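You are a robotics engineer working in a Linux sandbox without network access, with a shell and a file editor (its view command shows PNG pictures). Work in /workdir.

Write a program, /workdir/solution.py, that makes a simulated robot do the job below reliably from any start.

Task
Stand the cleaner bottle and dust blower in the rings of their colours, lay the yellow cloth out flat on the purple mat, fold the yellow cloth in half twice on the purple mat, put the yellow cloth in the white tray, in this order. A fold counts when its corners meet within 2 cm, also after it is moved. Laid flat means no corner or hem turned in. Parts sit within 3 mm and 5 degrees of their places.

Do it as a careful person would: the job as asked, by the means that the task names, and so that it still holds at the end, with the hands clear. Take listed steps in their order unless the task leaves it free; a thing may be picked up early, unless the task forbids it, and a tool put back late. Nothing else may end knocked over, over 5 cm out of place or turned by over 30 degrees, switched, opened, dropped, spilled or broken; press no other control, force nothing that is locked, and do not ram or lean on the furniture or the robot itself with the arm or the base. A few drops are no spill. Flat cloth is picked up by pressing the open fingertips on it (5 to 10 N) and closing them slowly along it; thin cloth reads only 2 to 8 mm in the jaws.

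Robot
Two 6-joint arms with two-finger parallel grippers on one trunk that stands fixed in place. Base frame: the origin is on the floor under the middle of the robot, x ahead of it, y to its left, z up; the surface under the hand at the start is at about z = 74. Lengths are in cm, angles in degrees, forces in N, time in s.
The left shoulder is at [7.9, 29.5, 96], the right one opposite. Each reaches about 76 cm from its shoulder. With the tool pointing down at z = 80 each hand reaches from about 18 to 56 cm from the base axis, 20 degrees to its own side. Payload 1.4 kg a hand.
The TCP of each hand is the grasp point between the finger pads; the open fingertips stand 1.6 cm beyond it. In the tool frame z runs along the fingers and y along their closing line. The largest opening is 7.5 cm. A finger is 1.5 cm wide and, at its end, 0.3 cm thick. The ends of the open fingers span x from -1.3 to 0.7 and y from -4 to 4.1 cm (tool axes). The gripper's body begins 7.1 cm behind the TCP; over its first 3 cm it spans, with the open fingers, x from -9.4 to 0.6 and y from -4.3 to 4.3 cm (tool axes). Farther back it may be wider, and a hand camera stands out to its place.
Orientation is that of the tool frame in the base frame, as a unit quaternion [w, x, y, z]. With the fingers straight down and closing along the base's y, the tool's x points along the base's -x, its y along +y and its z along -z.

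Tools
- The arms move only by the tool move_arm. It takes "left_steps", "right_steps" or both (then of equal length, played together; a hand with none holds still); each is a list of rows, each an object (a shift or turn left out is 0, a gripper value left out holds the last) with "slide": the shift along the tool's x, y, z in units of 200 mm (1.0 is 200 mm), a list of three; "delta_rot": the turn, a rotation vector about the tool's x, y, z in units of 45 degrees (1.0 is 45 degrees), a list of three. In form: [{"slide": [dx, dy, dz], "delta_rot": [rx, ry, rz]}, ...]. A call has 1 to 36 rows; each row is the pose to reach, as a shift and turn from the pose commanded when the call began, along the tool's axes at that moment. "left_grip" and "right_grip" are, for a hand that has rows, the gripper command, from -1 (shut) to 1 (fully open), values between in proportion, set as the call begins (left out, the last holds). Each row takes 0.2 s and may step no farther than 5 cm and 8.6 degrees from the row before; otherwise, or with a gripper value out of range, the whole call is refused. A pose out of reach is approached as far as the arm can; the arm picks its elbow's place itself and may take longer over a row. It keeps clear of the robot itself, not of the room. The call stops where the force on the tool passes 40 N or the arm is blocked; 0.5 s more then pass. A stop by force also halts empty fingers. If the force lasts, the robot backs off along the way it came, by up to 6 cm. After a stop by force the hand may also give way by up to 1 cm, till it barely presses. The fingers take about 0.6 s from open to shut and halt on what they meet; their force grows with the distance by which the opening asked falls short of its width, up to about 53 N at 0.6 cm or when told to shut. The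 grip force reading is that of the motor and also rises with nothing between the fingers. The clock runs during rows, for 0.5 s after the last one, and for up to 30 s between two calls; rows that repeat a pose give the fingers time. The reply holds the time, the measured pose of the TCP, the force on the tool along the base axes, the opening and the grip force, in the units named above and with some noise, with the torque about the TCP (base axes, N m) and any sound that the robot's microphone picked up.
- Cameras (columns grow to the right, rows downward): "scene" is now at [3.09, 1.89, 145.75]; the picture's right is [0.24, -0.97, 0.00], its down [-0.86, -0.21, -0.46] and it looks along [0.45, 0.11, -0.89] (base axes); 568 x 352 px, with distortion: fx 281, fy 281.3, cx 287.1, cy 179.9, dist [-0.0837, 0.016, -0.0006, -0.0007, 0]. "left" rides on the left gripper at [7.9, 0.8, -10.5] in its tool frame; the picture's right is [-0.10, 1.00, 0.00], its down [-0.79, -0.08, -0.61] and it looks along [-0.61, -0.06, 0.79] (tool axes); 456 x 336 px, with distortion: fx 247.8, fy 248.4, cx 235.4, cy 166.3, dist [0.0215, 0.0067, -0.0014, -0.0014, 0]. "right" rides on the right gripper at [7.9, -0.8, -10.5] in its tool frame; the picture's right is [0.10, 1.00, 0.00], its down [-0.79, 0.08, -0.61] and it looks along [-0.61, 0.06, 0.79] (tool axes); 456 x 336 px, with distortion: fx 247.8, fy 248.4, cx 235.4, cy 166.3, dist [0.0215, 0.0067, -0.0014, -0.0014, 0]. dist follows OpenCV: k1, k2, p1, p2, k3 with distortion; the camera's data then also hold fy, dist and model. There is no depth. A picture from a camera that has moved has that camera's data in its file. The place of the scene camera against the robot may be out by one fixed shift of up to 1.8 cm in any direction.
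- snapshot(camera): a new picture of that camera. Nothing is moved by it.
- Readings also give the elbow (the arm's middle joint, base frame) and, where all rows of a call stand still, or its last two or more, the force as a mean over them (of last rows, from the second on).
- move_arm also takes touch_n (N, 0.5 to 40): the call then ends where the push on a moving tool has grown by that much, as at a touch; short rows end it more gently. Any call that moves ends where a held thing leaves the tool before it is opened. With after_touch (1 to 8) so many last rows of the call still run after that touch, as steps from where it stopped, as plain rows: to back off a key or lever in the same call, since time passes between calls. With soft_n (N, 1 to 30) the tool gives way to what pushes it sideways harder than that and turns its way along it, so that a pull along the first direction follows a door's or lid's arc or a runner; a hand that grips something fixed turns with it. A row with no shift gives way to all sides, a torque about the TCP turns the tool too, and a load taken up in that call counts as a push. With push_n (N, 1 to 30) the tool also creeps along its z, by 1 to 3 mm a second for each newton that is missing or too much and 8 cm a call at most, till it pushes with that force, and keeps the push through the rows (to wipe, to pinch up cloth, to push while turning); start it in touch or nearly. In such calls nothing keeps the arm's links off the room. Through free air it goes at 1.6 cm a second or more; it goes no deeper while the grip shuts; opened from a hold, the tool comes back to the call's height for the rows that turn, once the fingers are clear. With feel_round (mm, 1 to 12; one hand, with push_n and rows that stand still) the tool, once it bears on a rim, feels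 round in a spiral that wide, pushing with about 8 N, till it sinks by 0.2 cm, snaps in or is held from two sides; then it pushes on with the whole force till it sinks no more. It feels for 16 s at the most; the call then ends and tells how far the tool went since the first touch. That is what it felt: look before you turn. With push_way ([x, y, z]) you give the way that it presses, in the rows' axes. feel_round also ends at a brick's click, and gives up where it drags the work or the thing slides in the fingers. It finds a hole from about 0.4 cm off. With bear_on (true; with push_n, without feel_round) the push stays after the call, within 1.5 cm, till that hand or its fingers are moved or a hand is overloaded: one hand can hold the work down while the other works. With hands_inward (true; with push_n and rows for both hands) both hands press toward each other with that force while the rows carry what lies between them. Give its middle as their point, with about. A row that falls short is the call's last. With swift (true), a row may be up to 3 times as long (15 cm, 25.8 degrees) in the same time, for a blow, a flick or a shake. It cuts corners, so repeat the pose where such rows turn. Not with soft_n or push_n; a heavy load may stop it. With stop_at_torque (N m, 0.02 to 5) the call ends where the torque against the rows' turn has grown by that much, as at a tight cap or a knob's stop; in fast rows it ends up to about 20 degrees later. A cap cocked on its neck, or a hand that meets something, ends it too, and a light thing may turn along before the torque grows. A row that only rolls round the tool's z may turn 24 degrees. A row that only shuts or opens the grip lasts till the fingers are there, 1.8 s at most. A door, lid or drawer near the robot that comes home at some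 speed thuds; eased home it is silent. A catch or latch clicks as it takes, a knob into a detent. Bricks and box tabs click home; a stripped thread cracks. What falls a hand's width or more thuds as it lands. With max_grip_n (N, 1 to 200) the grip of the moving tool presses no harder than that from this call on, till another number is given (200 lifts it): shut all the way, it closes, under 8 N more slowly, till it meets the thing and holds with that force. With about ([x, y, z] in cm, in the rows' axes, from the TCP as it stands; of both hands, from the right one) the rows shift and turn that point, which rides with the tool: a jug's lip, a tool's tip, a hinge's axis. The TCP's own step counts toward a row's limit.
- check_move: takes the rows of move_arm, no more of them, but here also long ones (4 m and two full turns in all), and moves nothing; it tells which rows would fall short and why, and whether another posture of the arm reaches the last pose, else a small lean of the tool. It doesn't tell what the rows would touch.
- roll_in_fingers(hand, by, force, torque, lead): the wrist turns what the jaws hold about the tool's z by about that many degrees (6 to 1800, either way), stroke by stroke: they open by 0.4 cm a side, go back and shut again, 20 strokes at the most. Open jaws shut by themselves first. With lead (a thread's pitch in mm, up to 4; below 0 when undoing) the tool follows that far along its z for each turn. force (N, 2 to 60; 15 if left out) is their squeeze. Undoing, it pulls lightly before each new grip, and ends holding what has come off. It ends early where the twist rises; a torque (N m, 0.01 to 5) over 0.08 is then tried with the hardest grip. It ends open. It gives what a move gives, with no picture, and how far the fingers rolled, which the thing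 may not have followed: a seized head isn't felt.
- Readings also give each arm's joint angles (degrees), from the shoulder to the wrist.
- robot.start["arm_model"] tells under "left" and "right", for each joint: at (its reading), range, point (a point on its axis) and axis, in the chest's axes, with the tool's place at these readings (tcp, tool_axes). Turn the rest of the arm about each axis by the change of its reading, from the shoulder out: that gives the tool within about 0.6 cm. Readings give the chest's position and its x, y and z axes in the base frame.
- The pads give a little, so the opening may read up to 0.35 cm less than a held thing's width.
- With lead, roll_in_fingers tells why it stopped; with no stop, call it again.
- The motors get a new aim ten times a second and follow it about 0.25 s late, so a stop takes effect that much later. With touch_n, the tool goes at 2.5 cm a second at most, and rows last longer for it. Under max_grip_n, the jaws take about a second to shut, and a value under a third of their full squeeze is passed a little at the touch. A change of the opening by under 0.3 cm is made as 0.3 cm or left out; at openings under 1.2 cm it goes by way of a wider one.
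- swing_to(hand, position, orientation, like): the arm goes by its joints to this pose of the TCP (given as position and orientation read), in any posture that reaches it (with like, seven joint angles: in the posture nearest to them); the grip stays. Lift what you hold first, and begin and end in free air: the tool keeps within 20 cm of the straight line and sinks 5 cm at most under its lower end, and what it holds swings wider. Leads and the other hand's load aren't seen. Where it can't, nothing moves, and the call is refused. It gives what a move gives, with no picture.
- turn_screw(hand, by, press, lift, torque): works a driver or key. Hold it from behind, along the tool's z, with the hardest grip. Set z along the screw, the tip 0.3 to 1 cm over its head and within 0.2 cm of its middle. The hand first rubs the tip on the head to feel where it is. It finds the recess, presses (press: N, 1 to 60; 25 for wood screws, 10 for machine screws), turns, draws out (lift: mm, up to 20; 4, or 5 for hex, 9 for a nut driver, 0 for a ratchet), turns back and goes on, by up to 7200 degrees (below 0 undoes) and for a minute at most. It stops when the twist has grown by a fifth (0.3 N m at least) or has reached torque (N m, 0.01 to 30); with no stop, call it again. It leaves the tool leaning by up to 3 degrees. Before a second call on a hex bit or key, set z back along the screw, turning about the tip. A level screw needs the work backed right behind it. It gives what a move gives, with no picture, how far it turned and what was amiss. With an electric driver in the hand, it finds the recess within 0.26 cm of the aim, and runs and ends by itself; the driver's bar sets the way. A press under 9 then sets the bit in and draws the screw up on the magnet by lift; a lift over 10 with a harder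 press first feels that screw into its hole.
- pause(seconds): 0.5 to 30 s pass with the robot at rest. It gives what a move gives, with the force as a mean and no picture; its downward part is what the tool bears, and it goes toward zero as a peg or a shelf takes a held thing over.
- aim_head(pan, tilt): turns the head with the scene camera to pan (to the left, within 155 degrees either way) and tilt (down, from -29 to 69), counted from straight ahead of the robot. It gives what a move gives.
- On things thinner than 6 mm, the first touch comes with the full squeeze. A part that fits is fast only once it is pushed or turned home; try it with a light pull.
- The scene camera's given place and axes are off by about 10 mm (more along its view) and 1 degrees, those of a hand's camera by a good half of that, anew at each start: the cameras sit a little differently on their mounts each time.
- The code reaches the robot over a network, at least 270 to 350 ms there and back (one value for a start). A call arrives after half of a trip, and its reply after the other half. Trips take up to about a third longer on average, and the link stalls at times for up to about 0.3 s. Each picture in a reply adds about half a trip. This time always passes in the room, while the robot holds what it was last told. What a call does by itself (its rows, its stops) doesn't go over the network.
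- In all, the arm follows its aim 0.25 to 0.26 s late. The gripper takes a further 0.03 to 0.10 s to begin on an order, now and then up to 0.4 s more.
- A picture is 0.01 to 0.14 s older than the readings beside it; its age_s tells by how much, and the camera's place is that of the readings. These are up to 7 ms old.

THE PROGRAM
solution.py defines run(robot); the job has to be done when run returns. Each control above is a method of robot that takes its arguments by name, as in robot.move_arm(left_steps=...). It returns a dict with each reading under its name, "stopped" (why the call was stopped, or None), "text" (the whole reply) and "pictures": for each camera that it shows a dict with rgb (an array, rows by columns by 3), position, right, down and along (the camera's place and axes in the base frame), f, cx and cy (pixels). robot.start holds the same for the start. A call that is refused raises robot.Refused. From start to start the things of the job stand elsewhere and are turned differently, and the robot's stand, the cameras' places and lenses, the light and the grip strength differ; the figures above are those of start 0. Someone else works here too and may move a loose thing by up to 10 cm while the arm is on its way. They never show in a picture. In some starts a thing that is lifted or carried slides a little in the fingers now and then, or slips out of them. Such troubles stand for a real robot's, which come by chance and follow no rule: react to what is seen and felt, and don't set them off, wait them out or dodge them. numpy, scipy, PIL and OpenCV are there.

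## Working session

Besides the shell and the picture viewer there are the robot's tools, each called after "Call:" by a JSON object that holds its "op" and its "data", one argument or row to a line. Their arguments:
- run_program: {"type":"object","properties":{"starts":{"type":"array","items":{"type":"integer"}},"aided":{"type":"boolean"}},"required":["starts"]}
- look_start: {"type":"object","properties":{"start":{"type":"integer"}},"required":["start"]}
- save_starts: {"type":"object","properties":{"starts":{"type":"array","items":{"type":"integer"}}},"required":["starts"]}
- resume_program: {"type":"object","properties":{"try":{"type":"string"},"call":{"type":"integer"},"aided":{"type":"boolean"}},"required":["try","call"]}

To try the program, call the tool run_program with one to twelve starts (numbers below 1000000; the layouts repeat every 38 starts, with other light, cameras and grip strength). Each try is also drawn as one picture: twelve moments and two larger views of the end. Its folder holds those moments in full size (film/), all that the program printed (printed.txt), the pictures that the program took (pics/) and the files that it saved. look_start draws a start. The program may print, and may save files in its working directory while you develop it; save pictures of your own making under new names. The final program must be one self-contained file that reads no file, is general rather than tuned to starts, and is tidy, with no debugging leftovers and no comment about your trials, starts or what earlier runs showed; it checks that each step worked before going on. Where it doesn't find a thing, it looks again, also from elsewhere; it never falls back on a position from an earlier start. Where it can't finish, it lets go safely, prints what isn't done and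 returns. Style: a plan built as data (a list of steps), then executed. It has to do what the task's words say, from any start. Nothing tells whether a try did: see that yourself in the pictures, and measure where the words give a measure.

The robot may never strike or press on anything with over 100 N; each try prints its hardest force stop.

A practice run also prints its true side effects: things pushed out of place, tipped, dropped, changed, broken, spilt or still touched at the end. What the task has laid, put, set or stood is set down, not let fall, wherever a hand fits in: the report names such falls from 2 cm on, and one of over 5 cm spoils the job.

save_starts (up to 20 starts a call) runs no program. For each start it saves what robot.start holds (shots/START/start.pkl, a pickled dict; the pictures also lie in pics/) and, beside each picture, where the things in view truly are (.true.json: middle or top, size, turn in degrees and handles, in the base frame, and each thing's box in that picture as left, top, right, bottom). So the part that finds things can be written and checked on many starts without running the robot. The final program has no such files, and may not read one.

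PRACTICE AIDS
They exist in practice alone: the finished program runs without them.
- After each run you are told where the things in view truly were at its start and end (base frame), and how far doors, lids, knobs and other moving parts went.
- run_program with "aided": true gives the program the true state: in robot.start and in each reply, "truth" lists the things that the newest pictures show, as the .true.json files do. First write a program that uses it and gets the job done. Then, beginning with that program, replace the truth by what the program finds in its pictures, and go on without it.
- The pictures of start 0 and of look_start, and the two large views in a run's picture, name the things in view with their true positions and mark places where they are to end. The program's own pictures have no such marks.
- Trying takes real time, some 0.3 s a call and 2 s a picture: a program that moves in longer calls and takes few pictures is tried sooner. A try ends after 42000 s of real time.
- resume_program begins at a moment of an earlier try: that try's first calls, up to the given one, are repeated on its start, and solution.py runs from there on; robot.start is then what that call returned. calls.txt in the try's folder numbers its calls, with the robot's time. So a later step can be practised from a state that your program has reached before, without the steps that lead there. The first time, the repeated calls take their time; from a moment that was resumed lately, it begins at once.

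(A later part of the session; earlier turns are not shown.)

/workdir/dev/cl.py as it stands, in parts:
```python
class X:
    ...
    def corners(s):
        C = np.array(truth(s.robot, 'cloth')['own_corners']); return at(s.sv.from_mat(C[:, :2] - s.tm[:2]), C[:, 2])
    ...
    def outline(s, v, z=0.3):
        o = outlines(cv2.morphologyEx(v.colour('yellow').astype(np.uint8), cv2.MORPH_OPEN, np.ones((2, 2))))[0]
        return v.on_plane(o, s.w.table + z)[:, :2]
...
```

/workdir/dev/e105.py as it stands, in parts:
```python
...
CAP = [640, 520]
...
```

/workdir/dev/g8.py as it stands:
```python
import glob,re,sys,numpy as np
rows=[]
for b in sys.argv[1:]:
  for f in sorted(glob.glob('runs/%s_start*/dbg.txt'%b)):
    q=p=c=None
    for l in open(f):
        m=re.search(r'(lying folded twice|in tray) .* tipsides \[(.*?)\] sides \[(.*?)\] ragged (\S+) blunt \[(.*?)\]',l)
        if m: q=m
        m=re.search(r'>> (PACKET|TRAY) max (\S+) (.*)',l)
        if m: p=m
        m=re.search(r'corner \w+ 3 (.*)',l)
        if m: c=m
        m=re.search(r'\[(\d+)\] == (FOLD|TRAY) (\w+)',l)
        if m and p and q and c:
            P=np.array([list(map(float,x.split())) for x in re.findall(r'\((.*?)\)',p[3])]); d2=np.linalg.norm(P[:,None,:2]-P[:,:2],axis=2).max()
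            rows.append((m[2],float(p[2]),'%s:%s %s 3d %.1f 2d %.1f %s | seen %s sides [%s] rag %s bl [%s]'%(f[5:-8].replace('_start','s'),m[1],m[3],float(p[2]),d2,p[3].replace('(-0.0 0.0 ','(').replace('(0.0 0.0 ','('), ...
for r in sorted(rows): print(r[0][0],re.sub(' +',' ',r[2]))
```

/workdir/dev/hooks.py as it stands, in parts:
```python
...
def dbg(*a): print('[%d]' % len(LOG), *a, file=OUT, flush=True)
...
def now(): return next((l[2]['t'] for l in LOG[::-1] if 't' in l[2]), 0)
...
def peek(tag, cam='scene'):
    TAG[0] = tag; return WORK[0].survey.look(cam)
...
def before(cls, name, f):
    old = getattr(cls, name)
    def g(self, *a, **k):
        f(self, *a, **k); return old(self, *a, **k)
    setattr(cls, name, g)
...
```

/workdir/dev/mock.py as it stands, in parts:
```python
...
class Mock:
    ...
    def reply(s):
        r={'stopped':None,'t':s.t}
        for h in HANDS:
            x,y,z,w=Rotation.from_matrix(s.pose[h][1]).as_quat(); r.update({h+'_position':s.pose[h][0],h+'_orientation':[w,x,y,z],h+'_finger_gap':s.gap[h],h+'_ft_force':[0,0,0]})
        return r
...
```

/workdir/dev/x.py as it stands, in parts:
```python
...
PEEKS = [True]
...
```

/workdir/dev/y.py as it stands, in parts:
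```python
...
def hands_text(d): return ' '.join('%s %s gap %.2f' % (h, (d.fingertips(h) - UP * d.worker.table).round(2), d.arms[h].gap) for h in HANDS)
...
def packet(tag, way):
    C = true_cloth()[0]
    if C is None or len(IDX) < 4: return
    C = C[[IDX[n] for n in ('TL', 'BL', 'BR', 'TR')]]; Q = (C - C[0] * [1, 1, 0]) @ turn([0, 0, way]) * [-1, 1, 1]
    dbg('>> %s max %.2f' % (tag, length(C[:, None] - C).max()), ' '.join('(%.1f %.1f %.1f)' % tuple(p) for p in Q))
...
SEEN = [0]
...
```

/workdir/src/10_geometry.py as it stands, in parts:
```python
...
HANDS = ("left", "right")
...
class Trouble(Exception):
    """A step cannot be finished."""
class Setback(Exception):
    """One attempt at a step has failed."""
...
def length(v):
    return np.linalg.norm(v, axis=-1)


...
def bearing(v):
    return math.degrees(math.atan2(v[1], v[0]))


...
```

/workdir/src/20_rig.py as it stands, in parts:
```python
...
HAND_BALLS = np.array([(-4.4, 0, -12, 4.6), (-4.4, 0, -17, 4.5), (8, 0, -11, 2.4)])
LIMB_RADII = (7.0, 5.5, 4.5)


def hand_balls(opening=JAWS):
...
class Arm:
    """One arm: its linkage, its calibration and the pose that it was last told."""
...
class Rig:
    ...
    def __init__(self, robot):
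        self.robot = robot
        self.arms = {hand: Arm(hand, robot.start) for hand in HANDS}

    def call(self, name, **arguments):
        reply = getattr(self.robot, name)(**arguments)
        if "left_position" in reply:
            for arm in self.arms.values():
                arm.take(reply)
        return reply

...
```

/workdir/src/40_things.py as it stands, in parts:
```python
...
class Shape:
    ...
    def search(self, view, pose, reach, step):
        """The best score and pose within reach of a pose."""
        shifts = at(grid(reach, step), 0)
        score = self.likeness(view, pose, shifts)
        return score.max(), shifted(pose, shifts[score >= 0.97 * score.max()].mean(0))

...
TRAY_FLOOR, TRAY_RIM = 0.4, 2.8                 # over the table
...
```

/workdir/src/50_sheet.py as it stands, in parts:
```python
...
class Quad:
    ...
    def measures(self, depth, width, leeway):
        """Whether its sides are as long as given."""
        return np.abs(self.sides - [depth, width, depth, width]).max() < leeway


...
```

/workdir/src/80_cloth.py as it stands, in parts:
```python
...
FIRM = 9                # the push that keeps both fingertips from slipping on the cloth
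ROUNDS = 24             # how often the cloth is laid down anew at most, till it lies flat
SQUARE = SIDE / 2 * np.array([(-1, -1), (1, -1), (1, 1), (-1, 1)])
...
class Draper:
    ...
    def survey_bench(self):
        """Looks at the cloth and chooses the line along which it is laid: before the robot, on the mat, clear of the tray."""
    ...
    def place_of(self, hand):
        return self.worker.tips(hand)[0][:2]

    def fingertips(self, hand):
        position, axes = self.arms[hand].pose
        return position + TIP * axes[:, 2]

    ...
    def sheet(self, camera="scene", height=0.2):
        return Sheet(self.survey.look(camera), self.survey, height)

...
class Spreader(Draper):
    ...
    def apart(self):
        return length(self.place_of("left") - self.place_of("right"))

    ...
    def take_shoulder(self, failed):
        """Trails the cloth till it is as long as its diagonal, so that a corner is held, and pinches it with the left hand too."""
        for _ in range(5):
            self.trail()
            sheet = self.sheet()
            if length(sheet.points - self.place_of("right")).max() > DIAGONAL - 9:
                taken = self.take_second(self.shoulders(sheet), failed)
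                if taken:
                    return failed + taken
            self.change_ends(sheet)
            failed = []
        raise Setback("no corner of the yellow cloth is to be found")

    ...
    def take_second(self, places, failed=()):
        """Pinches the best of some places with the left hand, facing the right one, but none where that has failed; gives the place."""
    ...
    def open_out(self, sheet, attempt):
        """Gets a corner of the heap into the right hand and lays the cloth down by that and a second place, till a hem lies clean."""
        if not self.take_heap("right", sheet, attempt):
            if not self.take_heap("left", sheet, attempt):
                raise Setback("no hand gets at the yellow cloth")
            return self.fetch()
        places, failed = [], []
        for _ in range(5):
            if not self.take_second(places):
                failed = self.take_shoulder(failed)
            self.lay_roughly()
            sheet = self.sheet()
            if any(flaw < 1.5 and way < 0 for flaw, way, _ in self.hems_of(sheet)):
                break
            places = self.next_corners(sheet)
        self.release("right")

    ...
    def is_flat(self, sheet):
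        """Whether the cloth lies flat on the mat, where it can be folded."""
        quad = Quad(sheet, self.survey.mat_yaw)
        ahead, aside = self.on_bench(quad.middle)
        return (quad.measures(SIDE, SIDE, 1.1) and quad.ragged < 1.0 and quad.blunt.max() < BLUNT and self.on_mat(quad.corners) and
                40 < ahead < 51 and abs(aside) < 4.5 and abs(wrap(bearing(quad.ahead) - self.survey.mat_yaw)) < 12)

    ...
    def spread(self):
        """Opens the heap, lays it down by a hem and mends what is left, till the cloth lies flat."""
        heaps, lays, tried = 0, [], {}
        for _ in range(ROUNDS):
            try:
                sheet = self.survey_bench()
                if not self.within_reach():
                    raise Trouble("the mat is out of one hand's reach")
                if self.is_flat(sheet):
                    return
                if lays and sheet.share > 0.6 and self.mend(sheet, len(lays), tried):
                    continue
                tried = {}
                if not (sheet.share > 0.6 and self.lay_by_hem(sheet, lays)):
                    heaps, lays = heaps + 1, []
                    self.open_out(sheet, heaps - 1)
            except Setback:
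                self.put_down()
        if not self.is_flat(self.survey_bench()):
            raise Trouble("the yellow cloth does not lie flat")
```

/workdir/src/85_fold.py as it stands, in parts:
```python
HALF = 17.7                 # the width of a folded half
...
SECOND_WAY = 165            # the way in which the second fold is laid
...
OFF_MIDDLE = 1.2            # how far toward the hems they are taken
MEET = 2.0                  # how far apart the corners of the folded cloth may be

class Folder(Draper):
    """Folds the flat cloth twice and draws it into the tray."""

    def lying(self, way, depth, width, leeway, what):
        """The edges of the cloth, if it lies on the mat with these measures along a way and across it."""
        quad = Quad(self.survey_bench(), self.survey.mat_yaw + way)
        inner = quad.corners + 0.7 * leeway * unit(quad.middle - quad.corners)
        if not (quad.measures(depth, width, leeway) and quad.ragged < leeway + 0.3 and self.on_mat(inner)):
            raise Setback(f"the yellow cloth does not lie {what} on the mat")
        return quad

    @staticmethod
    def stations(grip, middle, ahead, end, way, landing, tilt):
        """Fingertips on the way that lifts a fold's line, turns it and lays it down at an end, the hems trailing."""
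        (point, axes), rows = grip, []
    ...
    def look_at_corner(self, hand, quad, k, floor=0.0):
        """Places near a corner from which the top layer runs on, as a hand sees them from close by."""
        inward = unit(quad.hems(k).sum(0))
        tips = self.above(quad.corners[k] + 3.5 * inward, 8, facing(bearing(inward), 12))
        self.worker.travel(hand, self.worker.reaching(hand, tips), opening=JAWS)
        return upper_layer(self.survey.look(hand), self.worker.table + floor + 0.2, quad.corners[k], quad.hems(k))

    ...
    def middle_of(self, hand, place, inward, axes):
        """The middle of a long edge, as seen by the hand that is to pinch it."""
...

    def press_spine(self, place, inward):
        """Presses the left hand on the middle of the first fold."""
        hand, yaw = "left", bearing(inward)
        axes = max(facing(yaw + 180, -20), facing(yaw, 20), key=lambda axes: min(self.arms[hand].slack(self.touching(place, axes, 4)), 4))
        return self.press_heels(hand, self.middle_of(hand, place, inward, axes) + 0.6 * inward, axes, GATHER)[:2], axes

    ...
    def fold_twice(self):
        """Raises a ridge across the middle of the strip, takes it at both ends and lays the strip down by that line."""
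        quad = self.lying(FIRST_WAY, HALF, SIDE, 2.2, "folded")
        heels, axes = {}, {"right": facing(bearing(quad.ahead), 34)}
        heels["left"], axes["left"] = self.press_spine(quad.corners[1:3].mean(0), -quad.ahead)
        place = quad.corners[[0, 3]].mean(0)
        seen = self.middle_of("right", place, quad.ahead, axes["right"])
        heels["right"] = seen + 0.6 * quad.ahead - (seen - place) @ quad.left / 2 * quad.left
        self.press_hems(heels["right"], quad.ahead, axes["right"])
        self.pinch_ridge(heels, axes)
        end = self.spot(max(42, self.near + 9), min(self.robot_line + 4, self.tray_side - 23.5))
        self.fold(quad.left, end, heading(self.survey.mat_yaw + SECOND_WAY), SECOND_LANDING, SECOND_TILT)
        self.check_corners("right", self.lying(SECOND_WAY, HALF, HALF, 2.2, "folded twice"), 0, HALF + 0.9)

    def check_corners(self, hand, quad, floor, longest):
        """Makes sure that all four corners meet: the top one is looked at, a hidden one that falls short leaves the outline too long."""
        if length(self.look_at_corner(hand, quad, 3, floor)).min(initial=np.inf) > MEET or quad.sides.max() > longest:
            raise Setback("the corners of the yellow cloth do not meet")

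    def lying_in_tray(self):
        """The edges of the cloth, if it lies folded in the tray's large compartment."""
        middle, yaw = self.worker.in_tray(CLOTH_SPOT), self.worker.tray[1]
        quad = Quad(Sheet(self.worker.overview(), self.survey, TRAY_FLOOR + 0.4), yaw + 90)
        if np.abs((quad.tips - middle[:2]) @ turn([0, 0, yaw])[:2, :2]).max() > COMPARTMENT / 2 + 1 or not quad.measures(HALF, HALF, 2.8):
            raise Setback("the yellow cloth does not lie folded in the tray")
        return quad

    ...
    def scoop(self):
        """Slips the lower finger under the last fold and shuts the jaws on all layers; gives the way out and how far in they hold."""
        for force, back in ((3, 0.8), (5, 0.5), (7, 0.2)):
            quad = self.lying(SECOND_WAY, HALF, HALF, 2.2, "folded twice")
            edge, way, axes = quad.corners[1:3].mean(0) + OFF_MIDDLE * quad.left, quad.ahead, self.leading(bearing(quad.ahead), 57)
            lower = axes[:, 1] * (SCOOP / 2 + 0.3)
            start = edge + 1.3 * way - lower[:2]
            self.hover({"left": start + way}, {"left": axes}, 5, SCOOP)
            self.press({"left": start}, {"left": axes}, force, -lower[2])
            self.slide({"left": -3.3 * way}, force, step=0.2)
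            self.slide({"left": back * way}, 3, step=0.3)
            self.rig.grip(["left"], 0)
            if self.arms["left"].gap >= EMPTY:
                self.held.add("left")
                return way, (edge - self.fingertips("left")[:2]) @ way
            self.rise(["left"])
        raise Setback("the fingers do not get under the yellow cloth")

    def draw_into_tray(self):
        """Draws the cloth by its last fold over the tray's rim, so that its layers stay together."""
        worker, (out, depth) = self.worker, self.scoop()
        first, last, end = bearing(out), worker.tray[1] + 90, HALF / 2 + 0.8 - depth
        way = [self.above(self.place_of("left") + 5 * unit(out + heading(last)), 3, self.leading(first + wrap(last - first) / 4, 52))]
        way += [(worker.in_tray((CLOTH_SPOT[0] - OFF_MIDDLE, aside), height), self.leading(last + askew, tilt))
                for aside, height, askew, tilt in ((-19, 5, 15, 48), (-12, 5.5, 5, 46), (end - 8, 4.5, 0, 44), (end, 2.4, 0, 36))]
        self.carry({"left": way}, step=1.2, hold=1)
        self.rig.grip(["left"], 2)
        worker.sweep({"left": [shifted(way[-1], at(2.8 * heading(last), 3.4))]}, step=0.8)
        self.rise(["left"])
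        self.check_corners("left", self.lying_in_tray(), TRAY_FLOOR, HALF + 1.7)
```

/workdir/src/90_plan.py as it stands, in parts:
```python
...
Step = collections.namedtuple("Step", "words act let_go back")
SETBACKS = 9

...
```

View /workdir/view/b.png

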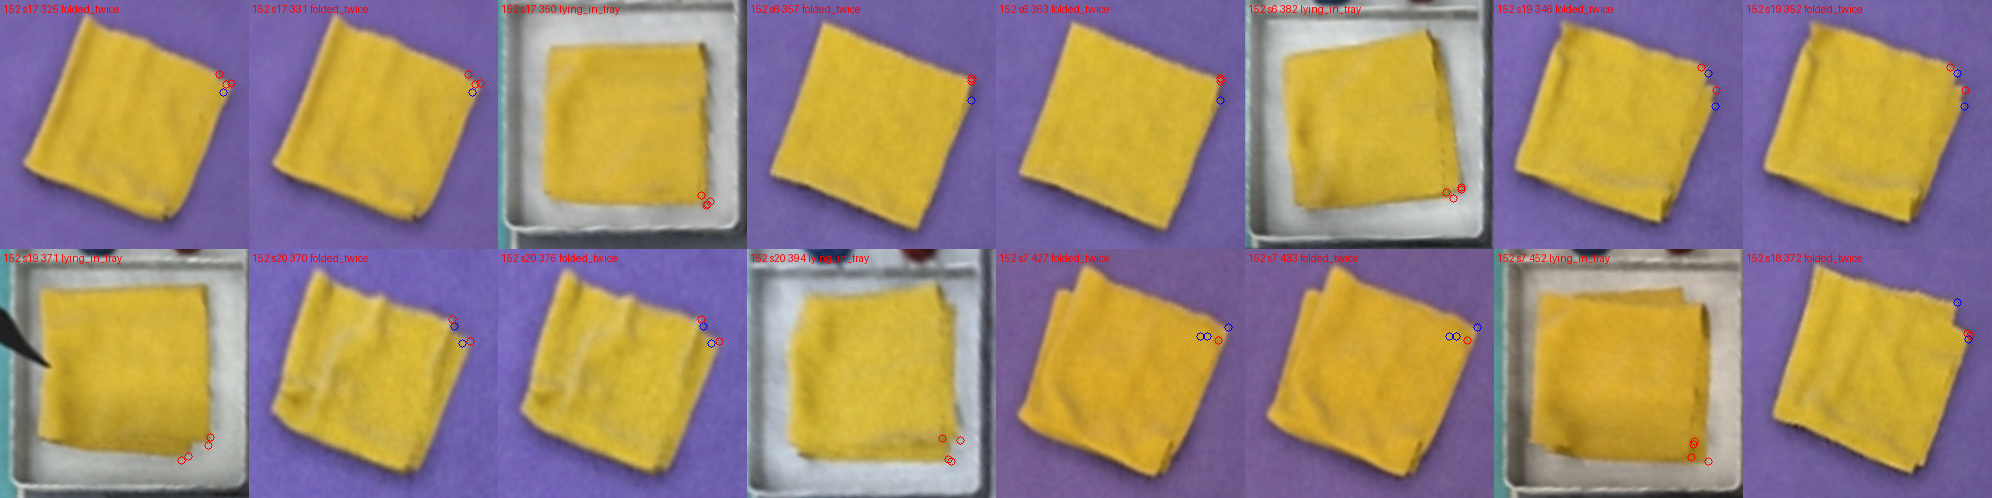

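View /workdir/view/a.png

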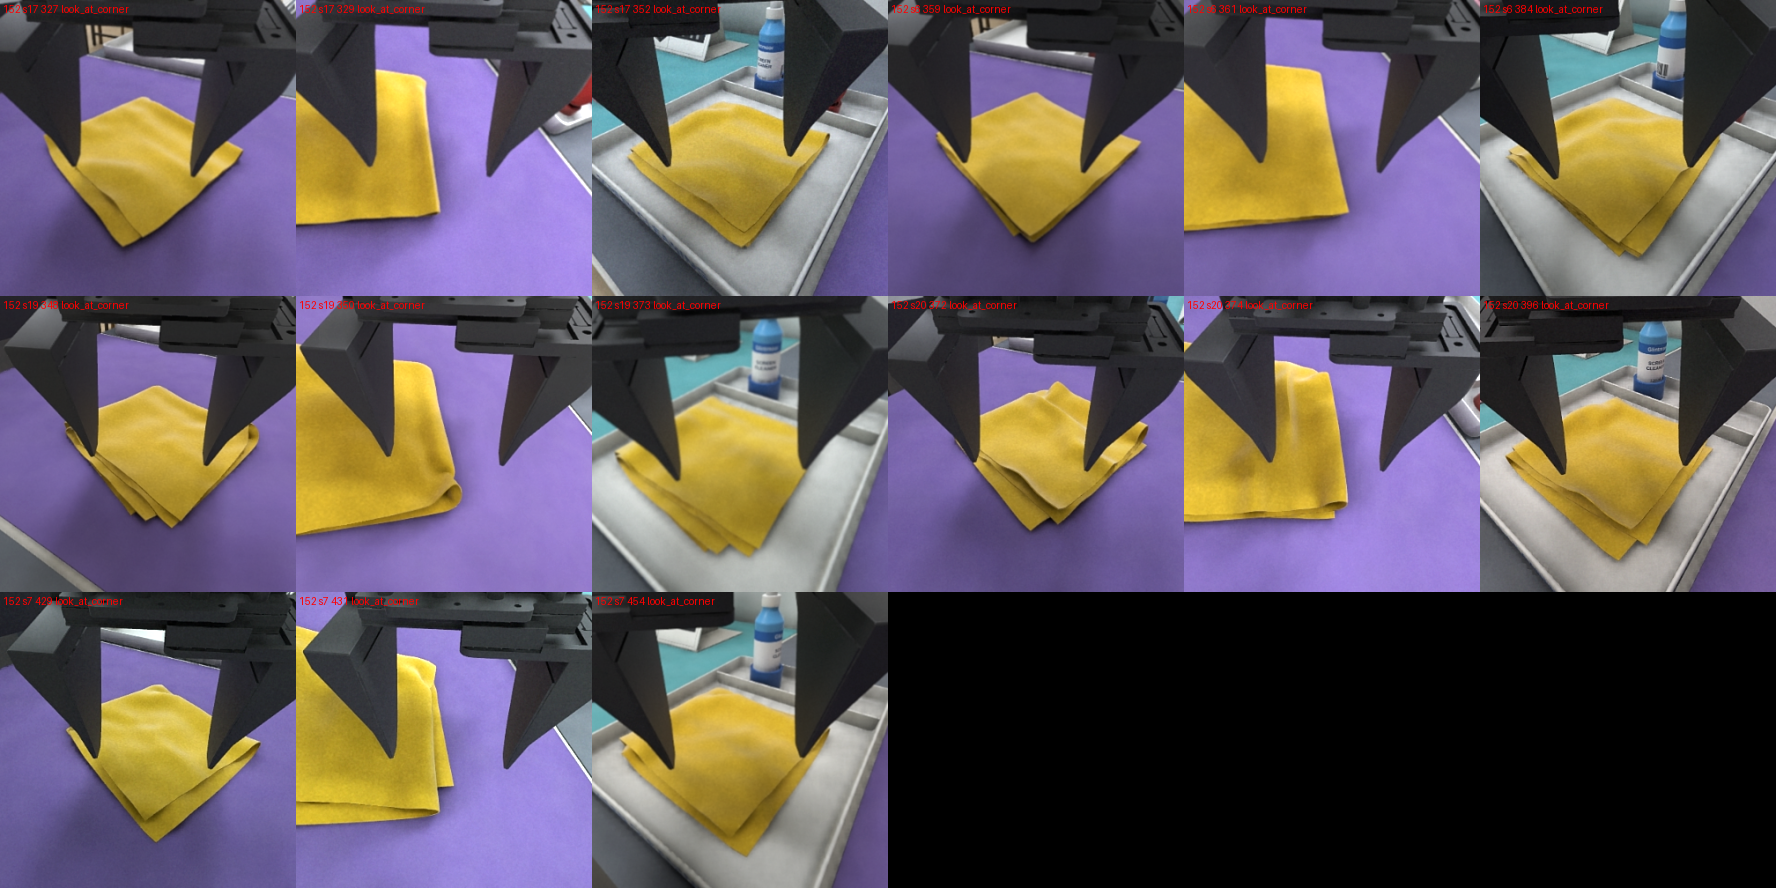

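```bash
cd /workdir && python dev/g8.py 149 150 151 152 > /tmp/g8.txt; python - <<'E'
import re,numpy as np,itertools
from scipy.optimize import nnls
np.set_printoptions(precision=2,suppress=True,linewidth=200)
for kind in 'FT':
    X=[];Y=[];N=[]
    for l in open('/tmp/g8.txt'):
        if l[0]!=kind: continue
        f=lambda s:list(map(float,s.split()))
        m=re.search(r'3d (\S+) 2d (\S+).*seen \[(.*?)\] (\S+) sides \[(.*?)\] rag (\S+) bl \[(.*?)\]',l)
        a,b=f(m[3]); S=f(m[5]); B=f(m[7])
        X.append(dict(seen=float(m[4]),a=a,b=b,longest=max(S)-17.7,s2=S[2]-17.7,s3=S[3]-17.7,s0=S[0]-17.7,s23=(S[2]+S[3])/2-17.7,m23=max(S[2:])-17.7,rag=float(m[6]),b3=B[3])); Y.append(float(m[1])); N.append(l.split()[1])
    Y=np.minimum(Y,3.6); res=[]
    for k in (1,2,3):
        for ks in itertools.combinations(X[0],k):
            A=np.array([[x[q] for q in ks]+[1] for x in X]); c=np.linalg.lstsq(A,Y,rcond=None)[0]; H=A@np.linalg.pinv(A)
            res.append((np.sqrt(np.mean(((Y-A@c)/(1-np.diag(H)))**2)),ks,c))
    res.sort(key=lambda r:r[0]); print(kind,len(Y),Y.std())
    for r in res[:6]: print('  %.2f'%r[0],r[1],r[2])
    for ks in (('seen','longest'),('seen','m23')):
        r=next(r for r in res if r[1]==ks); A=np.array([[x[q] for q in ks]+[1] for x in X]); e=A@r[2]; print('  %.2f'%r[0],ks,r[2]); print('   ',' '.join('%.2f:%.1f'%(e[i],Y[i]) for i in np.argsort(e)))
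E
```

```text
F 26 0.5792389416115684
  0.42 ('a', 'b', 'rag') [0.38 0.41 0.81 0.69]
  0.43 ('seen', 's2', 'rag') [0.51 0.24 0.51 0.87]
  0.43 ('seen', 'rag') [0.52 0.66 0.85]
  0.44 ('seen', 's23', 'rag') [0.49 0.32 0.44 0.91]
  0.44 ('seen', 'rag', 'b3') [ 0.54  0.71 -0.09  0.82]
  0.44 ('seen', 's0', 'rag') [0.55 0.09 0.65 0.78]
  0.46 ('seen', 'longest') [0.55 0.47 0.94]
    1.97:2.0 1.98:1.8 2.30:3.0 2.38:2.2 2.43:1.8 2.56:2.3 2.56:2.7 2.58:2.0 2.61:2.9 2.70:3.4 2.74:2.4 2.77:2.4 2.88:2.9 2.94:2.9 2.98:3.3 2.99:2.5 2.99:3.0 3.04:2.8 3.12:3.6 3.14:3.3 3.17:3.6 3.28:3.3 3.31:3.6 3.32:3.6 3.34:3.6 3.83:3.0
  0.44 ('seen', 'm23') [0.53 0.44 1.06]
    2.02:1.8 2.05:2.0 2.23:3.0 2.43:2.4 2.45:2.2 2.45:1.8 2.46:2.4 2.57:2.3 2.62:2.7 2.63:2.0 2.67:2.9 2.74:3.4 2.88:2.9 2.92:2.9 3.01:3.3 3.02:2.5 3.02:3.0 3.07:2.8 3.15:3.6 3.17:3.3 3.20:3.6 3.30:3.3 3.33:3.6 3.34:3.6 3.36:3.6 3.83:3.0
T 20 0.7154544010627093
  0.51 ('seen', 's0', 'b3') [0.64 0.57 0.31 0.32]
  0.51 ('seen', 's0') [0.82 0.57 0.16]
  0.52 ('seen', 'longest', 's0') [ 0.93 -0.31  0.72  0.26]
  0.52 ('seen', 's0', 'm23') [ 0.95  0.67 -0.3   0.23]
  0.52 ('seen', 's2', 's0') [ 0.87 -0.33  0.69  0.4 ]
  0.53 ('seen', 's0', 'rag') [ 0.91  0.64 -0.3   0.22]
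  0.67 ('seen', 'longest') [0.8  0.14 0.39]
    1.55:1.5 1.99:2.8 2.02:1.2 2.08:2.0 2.11:2.6 2.26:1.9 2.32:2.0 2.39:1.9 2.46:2.7 2.48:2.9 2.57:2.3 2.68:2.4 2.73:3.6 2.75:3.3 2.75:2.0 2.83:2.0 2.89:3.6 3.06:3.6 3.18:3.6 3.40:2.6
  0.67 ('seen', 'm23') [0.85 0.02 0.46]
    1.51:1.5 1.89:2.8 2.08:1.2 2.09:2.0 2.14:2.6 2.31:1.9 2.36:2.0 2.37:2.7 2.43:1.9 2.52:2.9 2.64:2.4 2.68:2.0 2.70:2.3 2.75:2.0 2.76:3.6 2.88:3.3 2.89:3.6 3.01:3.6 3.11:3.6 3.37:2.6
```

```bash
cd /workdir && sed -n '/def stands/,$p' src/70_stand.py; sed -n 1,45p src/10_geometry.py
```

```text
    def stands(self, view, thing):
        """Whether a picture shows the thing upright in its ring."""
        ring, shifts = RINGS[thing], grid(4, 0.2) @ view.axes.T[:2]
        share, pose = thing.follow(view, [(self.poses[thing][0], np.eye(3))], shifts)
        hull = thing.hull(pose)
        view.mask_out(hull[hull[:, 2] > pose[0][2] + ring.height])
        ring_share, seat = ring.follow(view, [pose], shifts / 2)
        return min(share, ring_share) > 0.4 and length(np.cross(seat[0] - pose[0], unit(seat[0] - view.position))) < 0.6

    def stand(self, thing):
        for attempt in range(10):
            self.locate(thing, attempt > 0)
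            plan = self.plan(thing)
            if plan is None:
                self.lay_anew(thing)
                continue
            hand, grasp, spot = plan
            hold = self.pick(hand, thing, grasp)
            if hold is None:
                continue
            seated, hold = self.set_down(hand, thing, hold, self.ring_spot(thing), True) if spot is None else (False, hold)
            if not seated and self.holding(hand):
                self.worker.park(other(hand))
                spots = self.free_spots(thing) if spot is None else [spot]
                spot = max(spots, key=lambda spot: min(self.best_setting(hand, thing, hold, spot)[0], 1))
                if not self.set_down(hand, thing, hold, spot, False)[0]:
                    self.rig.move({hand: shifted(self.worker.arms[hand].goal, -10 * UP)}, step=0.5, touch_n=6)
            self.let_go(hand)
            if seated and all(self.stands(self.survey.look(each), thing) for each in HANDS):
                return
        raise Trouble(f"the {thing.name} does not stand in its ring")
import collections
import itertools
import math

import cv2
import numpy as np
from scipy.spatial.transform import Rotation

HANDS = ("left", "right")
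SIGN = {"left": 1, "right": -1}
UP = np.array([0.0, 0.0, 1.0])
FINGERS_DOWN = np.diag([-1.0, 1.0, -1.0])
TIP = 1.6             # the fingertips stand this far beyond the TCP
JAWS = 7.5            # largest opening

# Hue and its leeway, range of saturation, range of brightness.
COLOURS = {"purple": (266, 30, (0.2, 1), (0.1, 1)), "yellow": (48, 17, (0.28, 1), (0.06, 1)),
           "red": (2, 20, (0.4, 1), (0.08, 1)), "blue": (214, 21, (0.33, 1), (0.1, 1)),
           "pale": (0, 180, (0, 0.27), (0.25, 1)), "black": (0, 180, (0, 1), (0, 0.27))}


class Trouble(Exception):
    """A step cannot be finished."""


class Setback(Exception):
    """One attempt at a step has failed."""


# ---------------------------------------------------------------- geometry

def turn(vector):
    """Rotation matrix of a rotation vector in degrees."""
    return Rotation.from_rotvec(np.array(vector, float), degrees=True).as_matrix()


def turn_of(matrix):
    return Rotation.from_matrix(matrix).as_rotvec(degrees=True)


def unit(v):
    v = np.asarray(v, float)
    return v / (np.linalg.norm(v, axis=-1, keepdims=True) + 1e-12)
```

```bash
cd /workdir && for d in runs/152_start{17,6,19,20,7} runs/150_start{11,30,6,7,9}; do echo "== $d"; grep -h -B3 -A8 ">> scooped" $d/dbg.txt | grep ">> " | cut -c1-120; done; python - <<'E'
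import pickle,glob
for f in sorted(glob.glob('/workdir/runs/152_start*/log.pkl'))[:12]:
    L=pickle.load(open(f,'rb'))['log']; t=max(l[2].get('t',0) for l in L)
    print(f[14:-8],'sim %.0f real %.0f snaps %d %.0f'%(t,sum(l[3] for l in L),sum(l[0]=='snapshot' for l in L),sum(l[3] for l in L if l[0]=='snapshot')))
E
```

```text
== runs/152_start17
[343] >> scooped max 1.66 (-0.0 0.0 0.1) (0.7 0.1 0.4) (0.7 0.6 0.8) (1.0 -1.0 0.8)
[350] >> TRAY max 1.21 (-0.0 0.0 0.5) (0.6 -0.1 1.0) (0.3 0.4 1.3) (-0.2 -0.7 1.3)
== runs/152_start6
[375] >> scooped max 2.06 (-0.0 0.0 0.1) (1.5 -0.7 0.6) (1.7 -0.8 0.9) (-0.1 -0.5 1.1)
[382] >> TRAY max 1.87 (-0.0 0.0 0.5) (1.2 -0.8 1.2) (1.3 -1.0 1.4) (-0.4 -0.4 1.5)
== runs/152_start19
[364] >> scooped max 4.63 (-0.0 0.0 0.1) (1.5 -0.5 0.6) (3.3 -2.0 0.2) (3.5 -3.0 0.4)
[371] >> TRAY max 4.21 (-0.0 0.0 0.5) (1.0 -0.3 1.0) (3.0 -1.7 0.6) (3.3 -2.6 0.7)
== runs/152_start20
[387] >> scooped max 3.03 (-0.0 0.0 0.1) (0.5 0.7 0.3) (1.4 -1.7 0.1) (1.0 -2.0 1.7)
[394] >> TRAY max 2.57 (-0.0 0.0 0.6) (0.4 0.3 0.9) (1.3 -2.1 0.7) (-0.1 -1.9 1.9)
== runs/152_start7
[445] >> scooped max 3.10 (-0.0 0.0 0.1) (0.2 0.7 0.1) (1.8 2.5 0.1) (-0.1 2.1 0.4)
[452] >> TRAY max 2.66 (-0.0 0.0 0.5) (-0.2 0.3 0.5) (1.5 2.2 0.5) (-0.2 1.9 0.8)
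== runs/150_start11
[364] >> scooped max 1.75 (-0.0 0.0 0.1) (1.6 -0.7 0.2) (1.6 0.0 0.3) (0.6 0.0 1.3)
[364] >> draw LOW
[371] >> TRAY max 1.54 (-0.0 0.0 0.5) (1.4 -0.6 0.7) (1.2 0.1 0.7) (0.5 -0.1 1.8)
== runs/150_start30
[410] >> scooped max 2.66 (-0.0 0.0 0.1) (0.6 0.4 0.2) (2.2 -0.3 1.5) (1.9 -1.8 0.6)
[410] >> draw HIGH
[417] >> TRAY max 1.96 (-0.0 0.0 0.5) (0.4 0.2 0.7) (1.1 -0.3 1.8) (0.9 -1.6 1.2)
[678] >> scooped max 2.29 (-0.0 0.0 0.1) (1.6 -0.1 0.1) (1.6 -1.5 0.3) (1.4 -1.5 1.1)
[678] >> draw LOW
[685] >> TRAY max 2.01 (-0.0 0.0 0.5) (1.5 0.1 0.6) (1.7 -1.0 0.7) (1.4 -1.2 1.3)
== runs/150_start6
[378] >> scooped max 2.39 (-0.0 0.0 0.1) (1.7 0.1 0.1) (2.0 -0.8 0.3) (1.6 -1.7 0.6)
[378] >> draw HIGH
[385] >> TRAY max 2.03 (-0.0 0.0 0.5) (1.1 -0.1 0.5) (0.9 -1.2 0.8) (0.5 -1.9 1.1)
[717] >> scooped max 2.91 (-0.0 0.0 0.1) (1.6 1.0 0.1) (1.8 0.3 0.1) (2.0 -1.5 1.5)
[717] >> draw LOW
[724] >> TRAY max 2.34 (-0.0 0.0 0.5) (0.8 0.7 0.7) (0.7 0.2 0.9) (0.0 -1.0 2.1)
== runs/150_start7
[330] >> scooped max 2.84 (-0.0 0.0 0.1) (1.9 0.1 0.1) (2.2 1.8 0.1) (1.0 0.3 0.4)
[330] >> draw LOW
[337] >> TRAY max 1.99 (-0.0 0.0 0.5) (1.5 -0.3 0.5) (1.3 1.5 0.7) (-0.0 0.1 1.0)
== runs/150_start9
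[630] >> scooped max 3.37 (-0.0 0.0 0.2) (1.6 -0.5 0.1) (3.3 -0.8 0.4) (1.8 -1.3 0.5)
[630] >> draw HIGH
[637] >> TRAY max 2.60 (-0.0 0.0 0.6) (1.7 -0.8 0.8) (2.4 -0.8 1.2) (1.1 -1.2 1.2)
152_start0 sim 676 real 2686 snaps 70 78
152_start11 sim 742 real 2325 snaps 84 86
152_start17 sim 710 real 2398 snaps 79 88
152_start18 sim 752 real 2949 snaps 76 99
152_start19 sim 792 real 2625 snaps 82 97
152_start20 sim 804 real 2966 snaps 83 94
152_start24 sim 718 real 2595 snaps 79 93
152_start25 sim 687 real 3041 snaps 60 71
152_start4 sim 929 real 3012 snaps 117 124
152_start6 sim 818 real 2820 snaps 83 104
152_start7 sim 958 real 3219 snaps 96 112
152_start9 sim 679 real 2959 snaps 61 69
```

```bash
cd /workdir && python - <<'E'
def edit(p,*pairs):
    s=open(p).read()
    for a,b in pairs:
        assert s.count(a)==1,a
        s=s.replace(a,b)
    open(p,'w').write(s)
edit('src/10_geometry.py',("import math\n","import math\nimport time\n"))
edit('src/20_rig.py',("LIMB_RADII = (7.0, 5.5, 4.5)\n","LIMB_RADII = (7.0, 5.5, 4.5)\nPATIENCE = (12000, 35000)       # the seconds, by the robot's clock and by the real one, after which nothing is begun anew\n"),
("""        self.arms = {hand: Arm(hand, robot.start) for hand in HANDS}
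""","""        self.arms = {hand: Arm(hand, robot.start) for hand in HANDS}
        self.clock, self.begun = 0.0, time.monotonic()

    @property
    def time_used(self):
        \"\"\"The share of the time for the job that has passed.\"\"\"
        return max(self.clock / PATIENCE[0], (time.monotonic() - self.begun) / PATIENCE[1])
"""),
("""        if "left_position" in reply:
""","""        self.clock = reply.get("t", self.clock)
        if "left_position" in reply:
"""))
edit('src/80_cloth.py',("ROUNDS = 24             # how often the cloth is laid down anew at most, till it lies flat",
"ROUNDS = 70             # how often the cloth is laid down anew or mended at most, till it lies flat"),
("""        for _ in range(5):
            if not self.take_second(places):""","""        for tries in range(6):
            if not self.take_second(places):"""),
("flaw < 1.5 and way < 0","flaw < 2.2 + 0.4 * tries and way < 0"),
("""                if lays and sheet.share > 0.6 and self.mend""","""                if self.rig.time_used > 1:
                    break
                if lays and sheet.share > 0.6 and self.mend"""),
("if not (sheet.share > 0.6 and self.lay_by_hem","if not (sheet.share > 0.6 and len(lays) < 4 and self.lay_by_hem"),
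("""        if not self.is_flat(self.survey_bench()):
            raise Trouble("the yellow cloth does not lie flat")""","""        raise Trouble("the yellow cloth does not lie flat")"""))
edit('src/85_fold.py',
("MEET = 2.0 ","PACKET = 17.9               # the side of the cloth when it is folded twice and all its layers are flush\nMEET = 2.0 "),
('''    """Folds the flat cloth twice and draws it into the tray."""
''','''    """Folds the flat cloth twice and draws it into the tray."""

    def __init__(self, worker):
        super().__init__(worker)
        self.skew = 0.0     # how far to the left the second fold is taken at the hems, and to the right at the first fold
'''),
("def press_spine(self, place, inward):","def press_spine(self, place, inward, shift):"),
("self.middle_of(hand, place, inward, axes) + 0.6 * inward, axes","self.middle_of(hand, place, inward, axes) + 0.6 * inward + shift, axes"),
("quad.corners[1:3].mean(0), -quad.ahead)","quad.corners[1:3].mean(0), -quad.ahead, -self.skew * quad.left)"),
("seen + 0.6 * quad.ahead - (seen - place) @ quad.left / 2 * quad.left","seen + 0.6 * quad.ahead + (self.skew - 0.3 - (seen - place) @ quad.left / 2) * quad.left"),
('''        self.check_corners("right", self.lying(SECOND_WAY, HALF, HALF, 2.2, "folded twice"), 0, HALF + 0.9)

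    def check_corners(self, hand, quad, floor, longest):
        """Makes sure that all four corners meet: the top one is looked at, a hidden one that falls short leaves the outline too long."""
        if length(self.look_at_corner(hand, quad, 3, floor)).min(initial=np.inf) > MEET or quad.sides.max() > longest:
            raise Setback("the corners of the yellow cloth do not meet")
''','''        quad = self.lying(SECOND_WAY, PACKET, PACKET, 2.8, "folded twice")
        top = self.top_corner("right", quad)
        self.allow_for_skew(quad, top)
        self.check_corners(quad, top, 0.6)

    def top_corner(self, hand, quad, floor=0.0):
        """How far inside of the outline's corner the top layer of the folded cloth ends, along either hem."""
        return min(self.look_at_corner(hand, quad, 3, floor), key=length, default=np.full(2, HALF))

    def allow_for_skew(self, quad, top):
        """Halves that lie askew widen the outline, and the top corner tells which way; a next fold is taken to make up for that."""
        wider = max(quad.sides[3] - PACKET - 0.3, 0)
        self.skew = np.clip(self.skew + 0.2 * (wider - 2 * np.clip(top[0] - 1.2, 0, wider)), -0.6, 0.6)

    def check_corners(self, quad, top, leeway):
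        """Makes sure that all four corners meet: the top one is seen, and a hidden one that is off changes the outline.

        A fold that is in doubt is made anew as long as there is much time left."""
        doubt = max(2.5 * (length(top) - MEET), np.abs(quad.sides - PACKET).max()) - leeway
        if doubt > 1.2 * self.rig.time_used ** 3:
            raise Setback("the corners of the yellow cloth do not meet")
        if doubt > 0.3:
            print("Time is short: the corners of the yellow cloth may be more than 2 cm apart.")
'''),
('quad = self.lying(SECOND_WAY, HALF, HALF, 2.2, "folded twice")\n            edge','quad = self.lying(SECOND_WAY, PACKET, PACKET, 2.2, "folded twice")\n            edge'),
('''        self.check_corners("left", self.lying_in_tray(), TRAY_FLOOR, HALF + 1.7)''','''        quad = self.lying_in_tray()
        self.check_corners(quad, self.top_corner("left", quad, TRAY_FLOOR), 1.35)'''),
("not quad.measures(HALF, HALF, 2.8)","not quad.measures(PACKET, PACKET, 2.8)"))
edit('src/90_plan.py',("SETBACKS = 9","SETBACKS = 25"))
s=open('dev/e105.py').read()
s=s[:s.index("CAP = [")]+'''CAP = [5500, 4700]; T0 = time.monotonic(); AGAIN = [True]
def wall(): return time.monotonic() - T0
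def _cap(s, *a):
    if isinstance(s, Spreader) and wall() > CAP[0] - 600: raise Trouble('time cap')
before(Spreader, 'open_out', _cap); before(Spreader, 'trail', _cap)
def _cap1(s, *a):
    if wall() > CAP[0] - 350: raise Trouble('time cap')
before(Spreader, 'lay_by_hem', _cap1)
def _cap2(s, *a):
    if wall() > CAP[0]: raise Trouble('time cap')
before(Spreader, 'mend', _cap2)
def _cap3(s, *a):
    if wall() > CAP[0] + 600: raise Trouble('time cap')
before(Folder, 'slide_upper', _cap3)
def _again(s):
    dbg('== ATTEMPT t=%.0f wall %.0f used %.2f' % (now(), wall(), s.rig.time_used))
    if wall() > CAP[1]: raise Trouble('time cap')
before(Spreader, 'spread', _again)
_check = Folder.check_corners
def check_corners(s, quad, top, leeway):
    ok = False
    try: _check(s, quad, top, leeway); ok = True
    finally: dbg('== %s %s seen %.2f sides %s skew %.2f t=%.0f' % ('TRAY' if leeway > 1 else 'FOLD', 'ok' if ok else 'BAD', SEEN[0], quad.sides.round(1), s.skew, now()))
    if leeway > 1 and AGAIN[0] and wall() < CAP[1] - 300: raise Setback('again')
Folder.check_corners = check_corners
_carry2 = Folder.carry
def carry(s, ways, **k):
    f = sys._getframe(1); had = list(PEEKS)
    PEEKS.clear()
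    try: _carry2(s, ways, **k)
    finally: PEEKS.extend(had)
    if f.f_code.co_name == 'fold' and had and f.f_locals['tilt'] and k['hold'] == 1:
        dbg('   apart told %.2f is %.2f' % (length(s.place_of('left') - s.place_of('right')), length((s.fingertips('left') - s.fingertips('right'))[:2])), hands_text(s))
        peek('carried'); packet('carried', bearing(f.f_locals['way']))
Folder.carry = carry
'''
open('dev/e106.py','w').write(s)
E
cat dev/lib.py | head -12; python dev/mock.py SFT 5 2>&1 | cut -c1-150 | tail -22; bash dev/b.sh e106; mkdir -p old/v19; cp src/*.py old/v19; grep -n "time\b" src/*.py | grep -v "#\|\"\"\"" | head
```

```text
import sys,json,glob,os,pickle
sys.path.insert(0,'/workdir/dev')
for f in sorted(glob.glob('/workdir/src/*.py')): exec(compile(open(f).read(),f,'exec'))
from mont import mont
from PIL import Image
np.set_printoptions(suppress=True,linewidth=200,precision=2)
def start(s):
    d=pickle.load(open(f'/workdir/shots/{s}/start.pkl','rb')); T={}
    for c in ['scene','left','right']:
        for t in json.load(open(f'/workdir/shots/{s}/pics/000_{c}.true.json'))['things']:
            T[t['name'].split()[-1]+('_top' if 'top' in t else '')]=t
    return d,T
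   reach True [41, 41]
   open_out ok 113s
   lay 0 -1 ok 76s
   lay 0 1 ok 77s
   lay -25 -1 ok 78s
   lay -25 1 ok 78s
   flat True
     hover<slide_upper<match_hems<fold_once<step {'room': '-0.4@14/17'}
     press<slide_upper<match_hems<fold_once<step {'room': '-0.2@0/1'}
     press<slide_upper<match_hems<fold_once<step {'room': '-0.2@2/3'}
     bear_down<settle<press<slide_upper<match_hems<fold_once<step {'room': '-0.2@0/4'}
     bear_down<settle<press<slide_upper<match_hems<fold_once<step {'room': '-0.2@0/4'}
     bear_down<slide<slide_upper<match_hems<fold_once<step {'room': '-0.2@0/4'}
     bear_down<slide<slide_upper<match_hems<fold_once<step {'room': '-0.2@0/1'}
   side 0.0
   side 0.0
   fold1 ok 160s
   fold2 ok 82s
     grip<draw_into_tray<step {'left free': '-0.6@0/1'}
     draw_into_tray<step {'left free': '-0.5@0/6'}
   tray ok 47s
   fetch ok 32s
built
src/10_geometry.py:4:import time
src/20_rig.py:94:        self.clock, self.begun = 0.0, time.monotonic()
src/20_rig.py:99:        return max(self.clock / PATIENCE[0], (time.monotonic() - self.begun) / PATIENCE[1])
```

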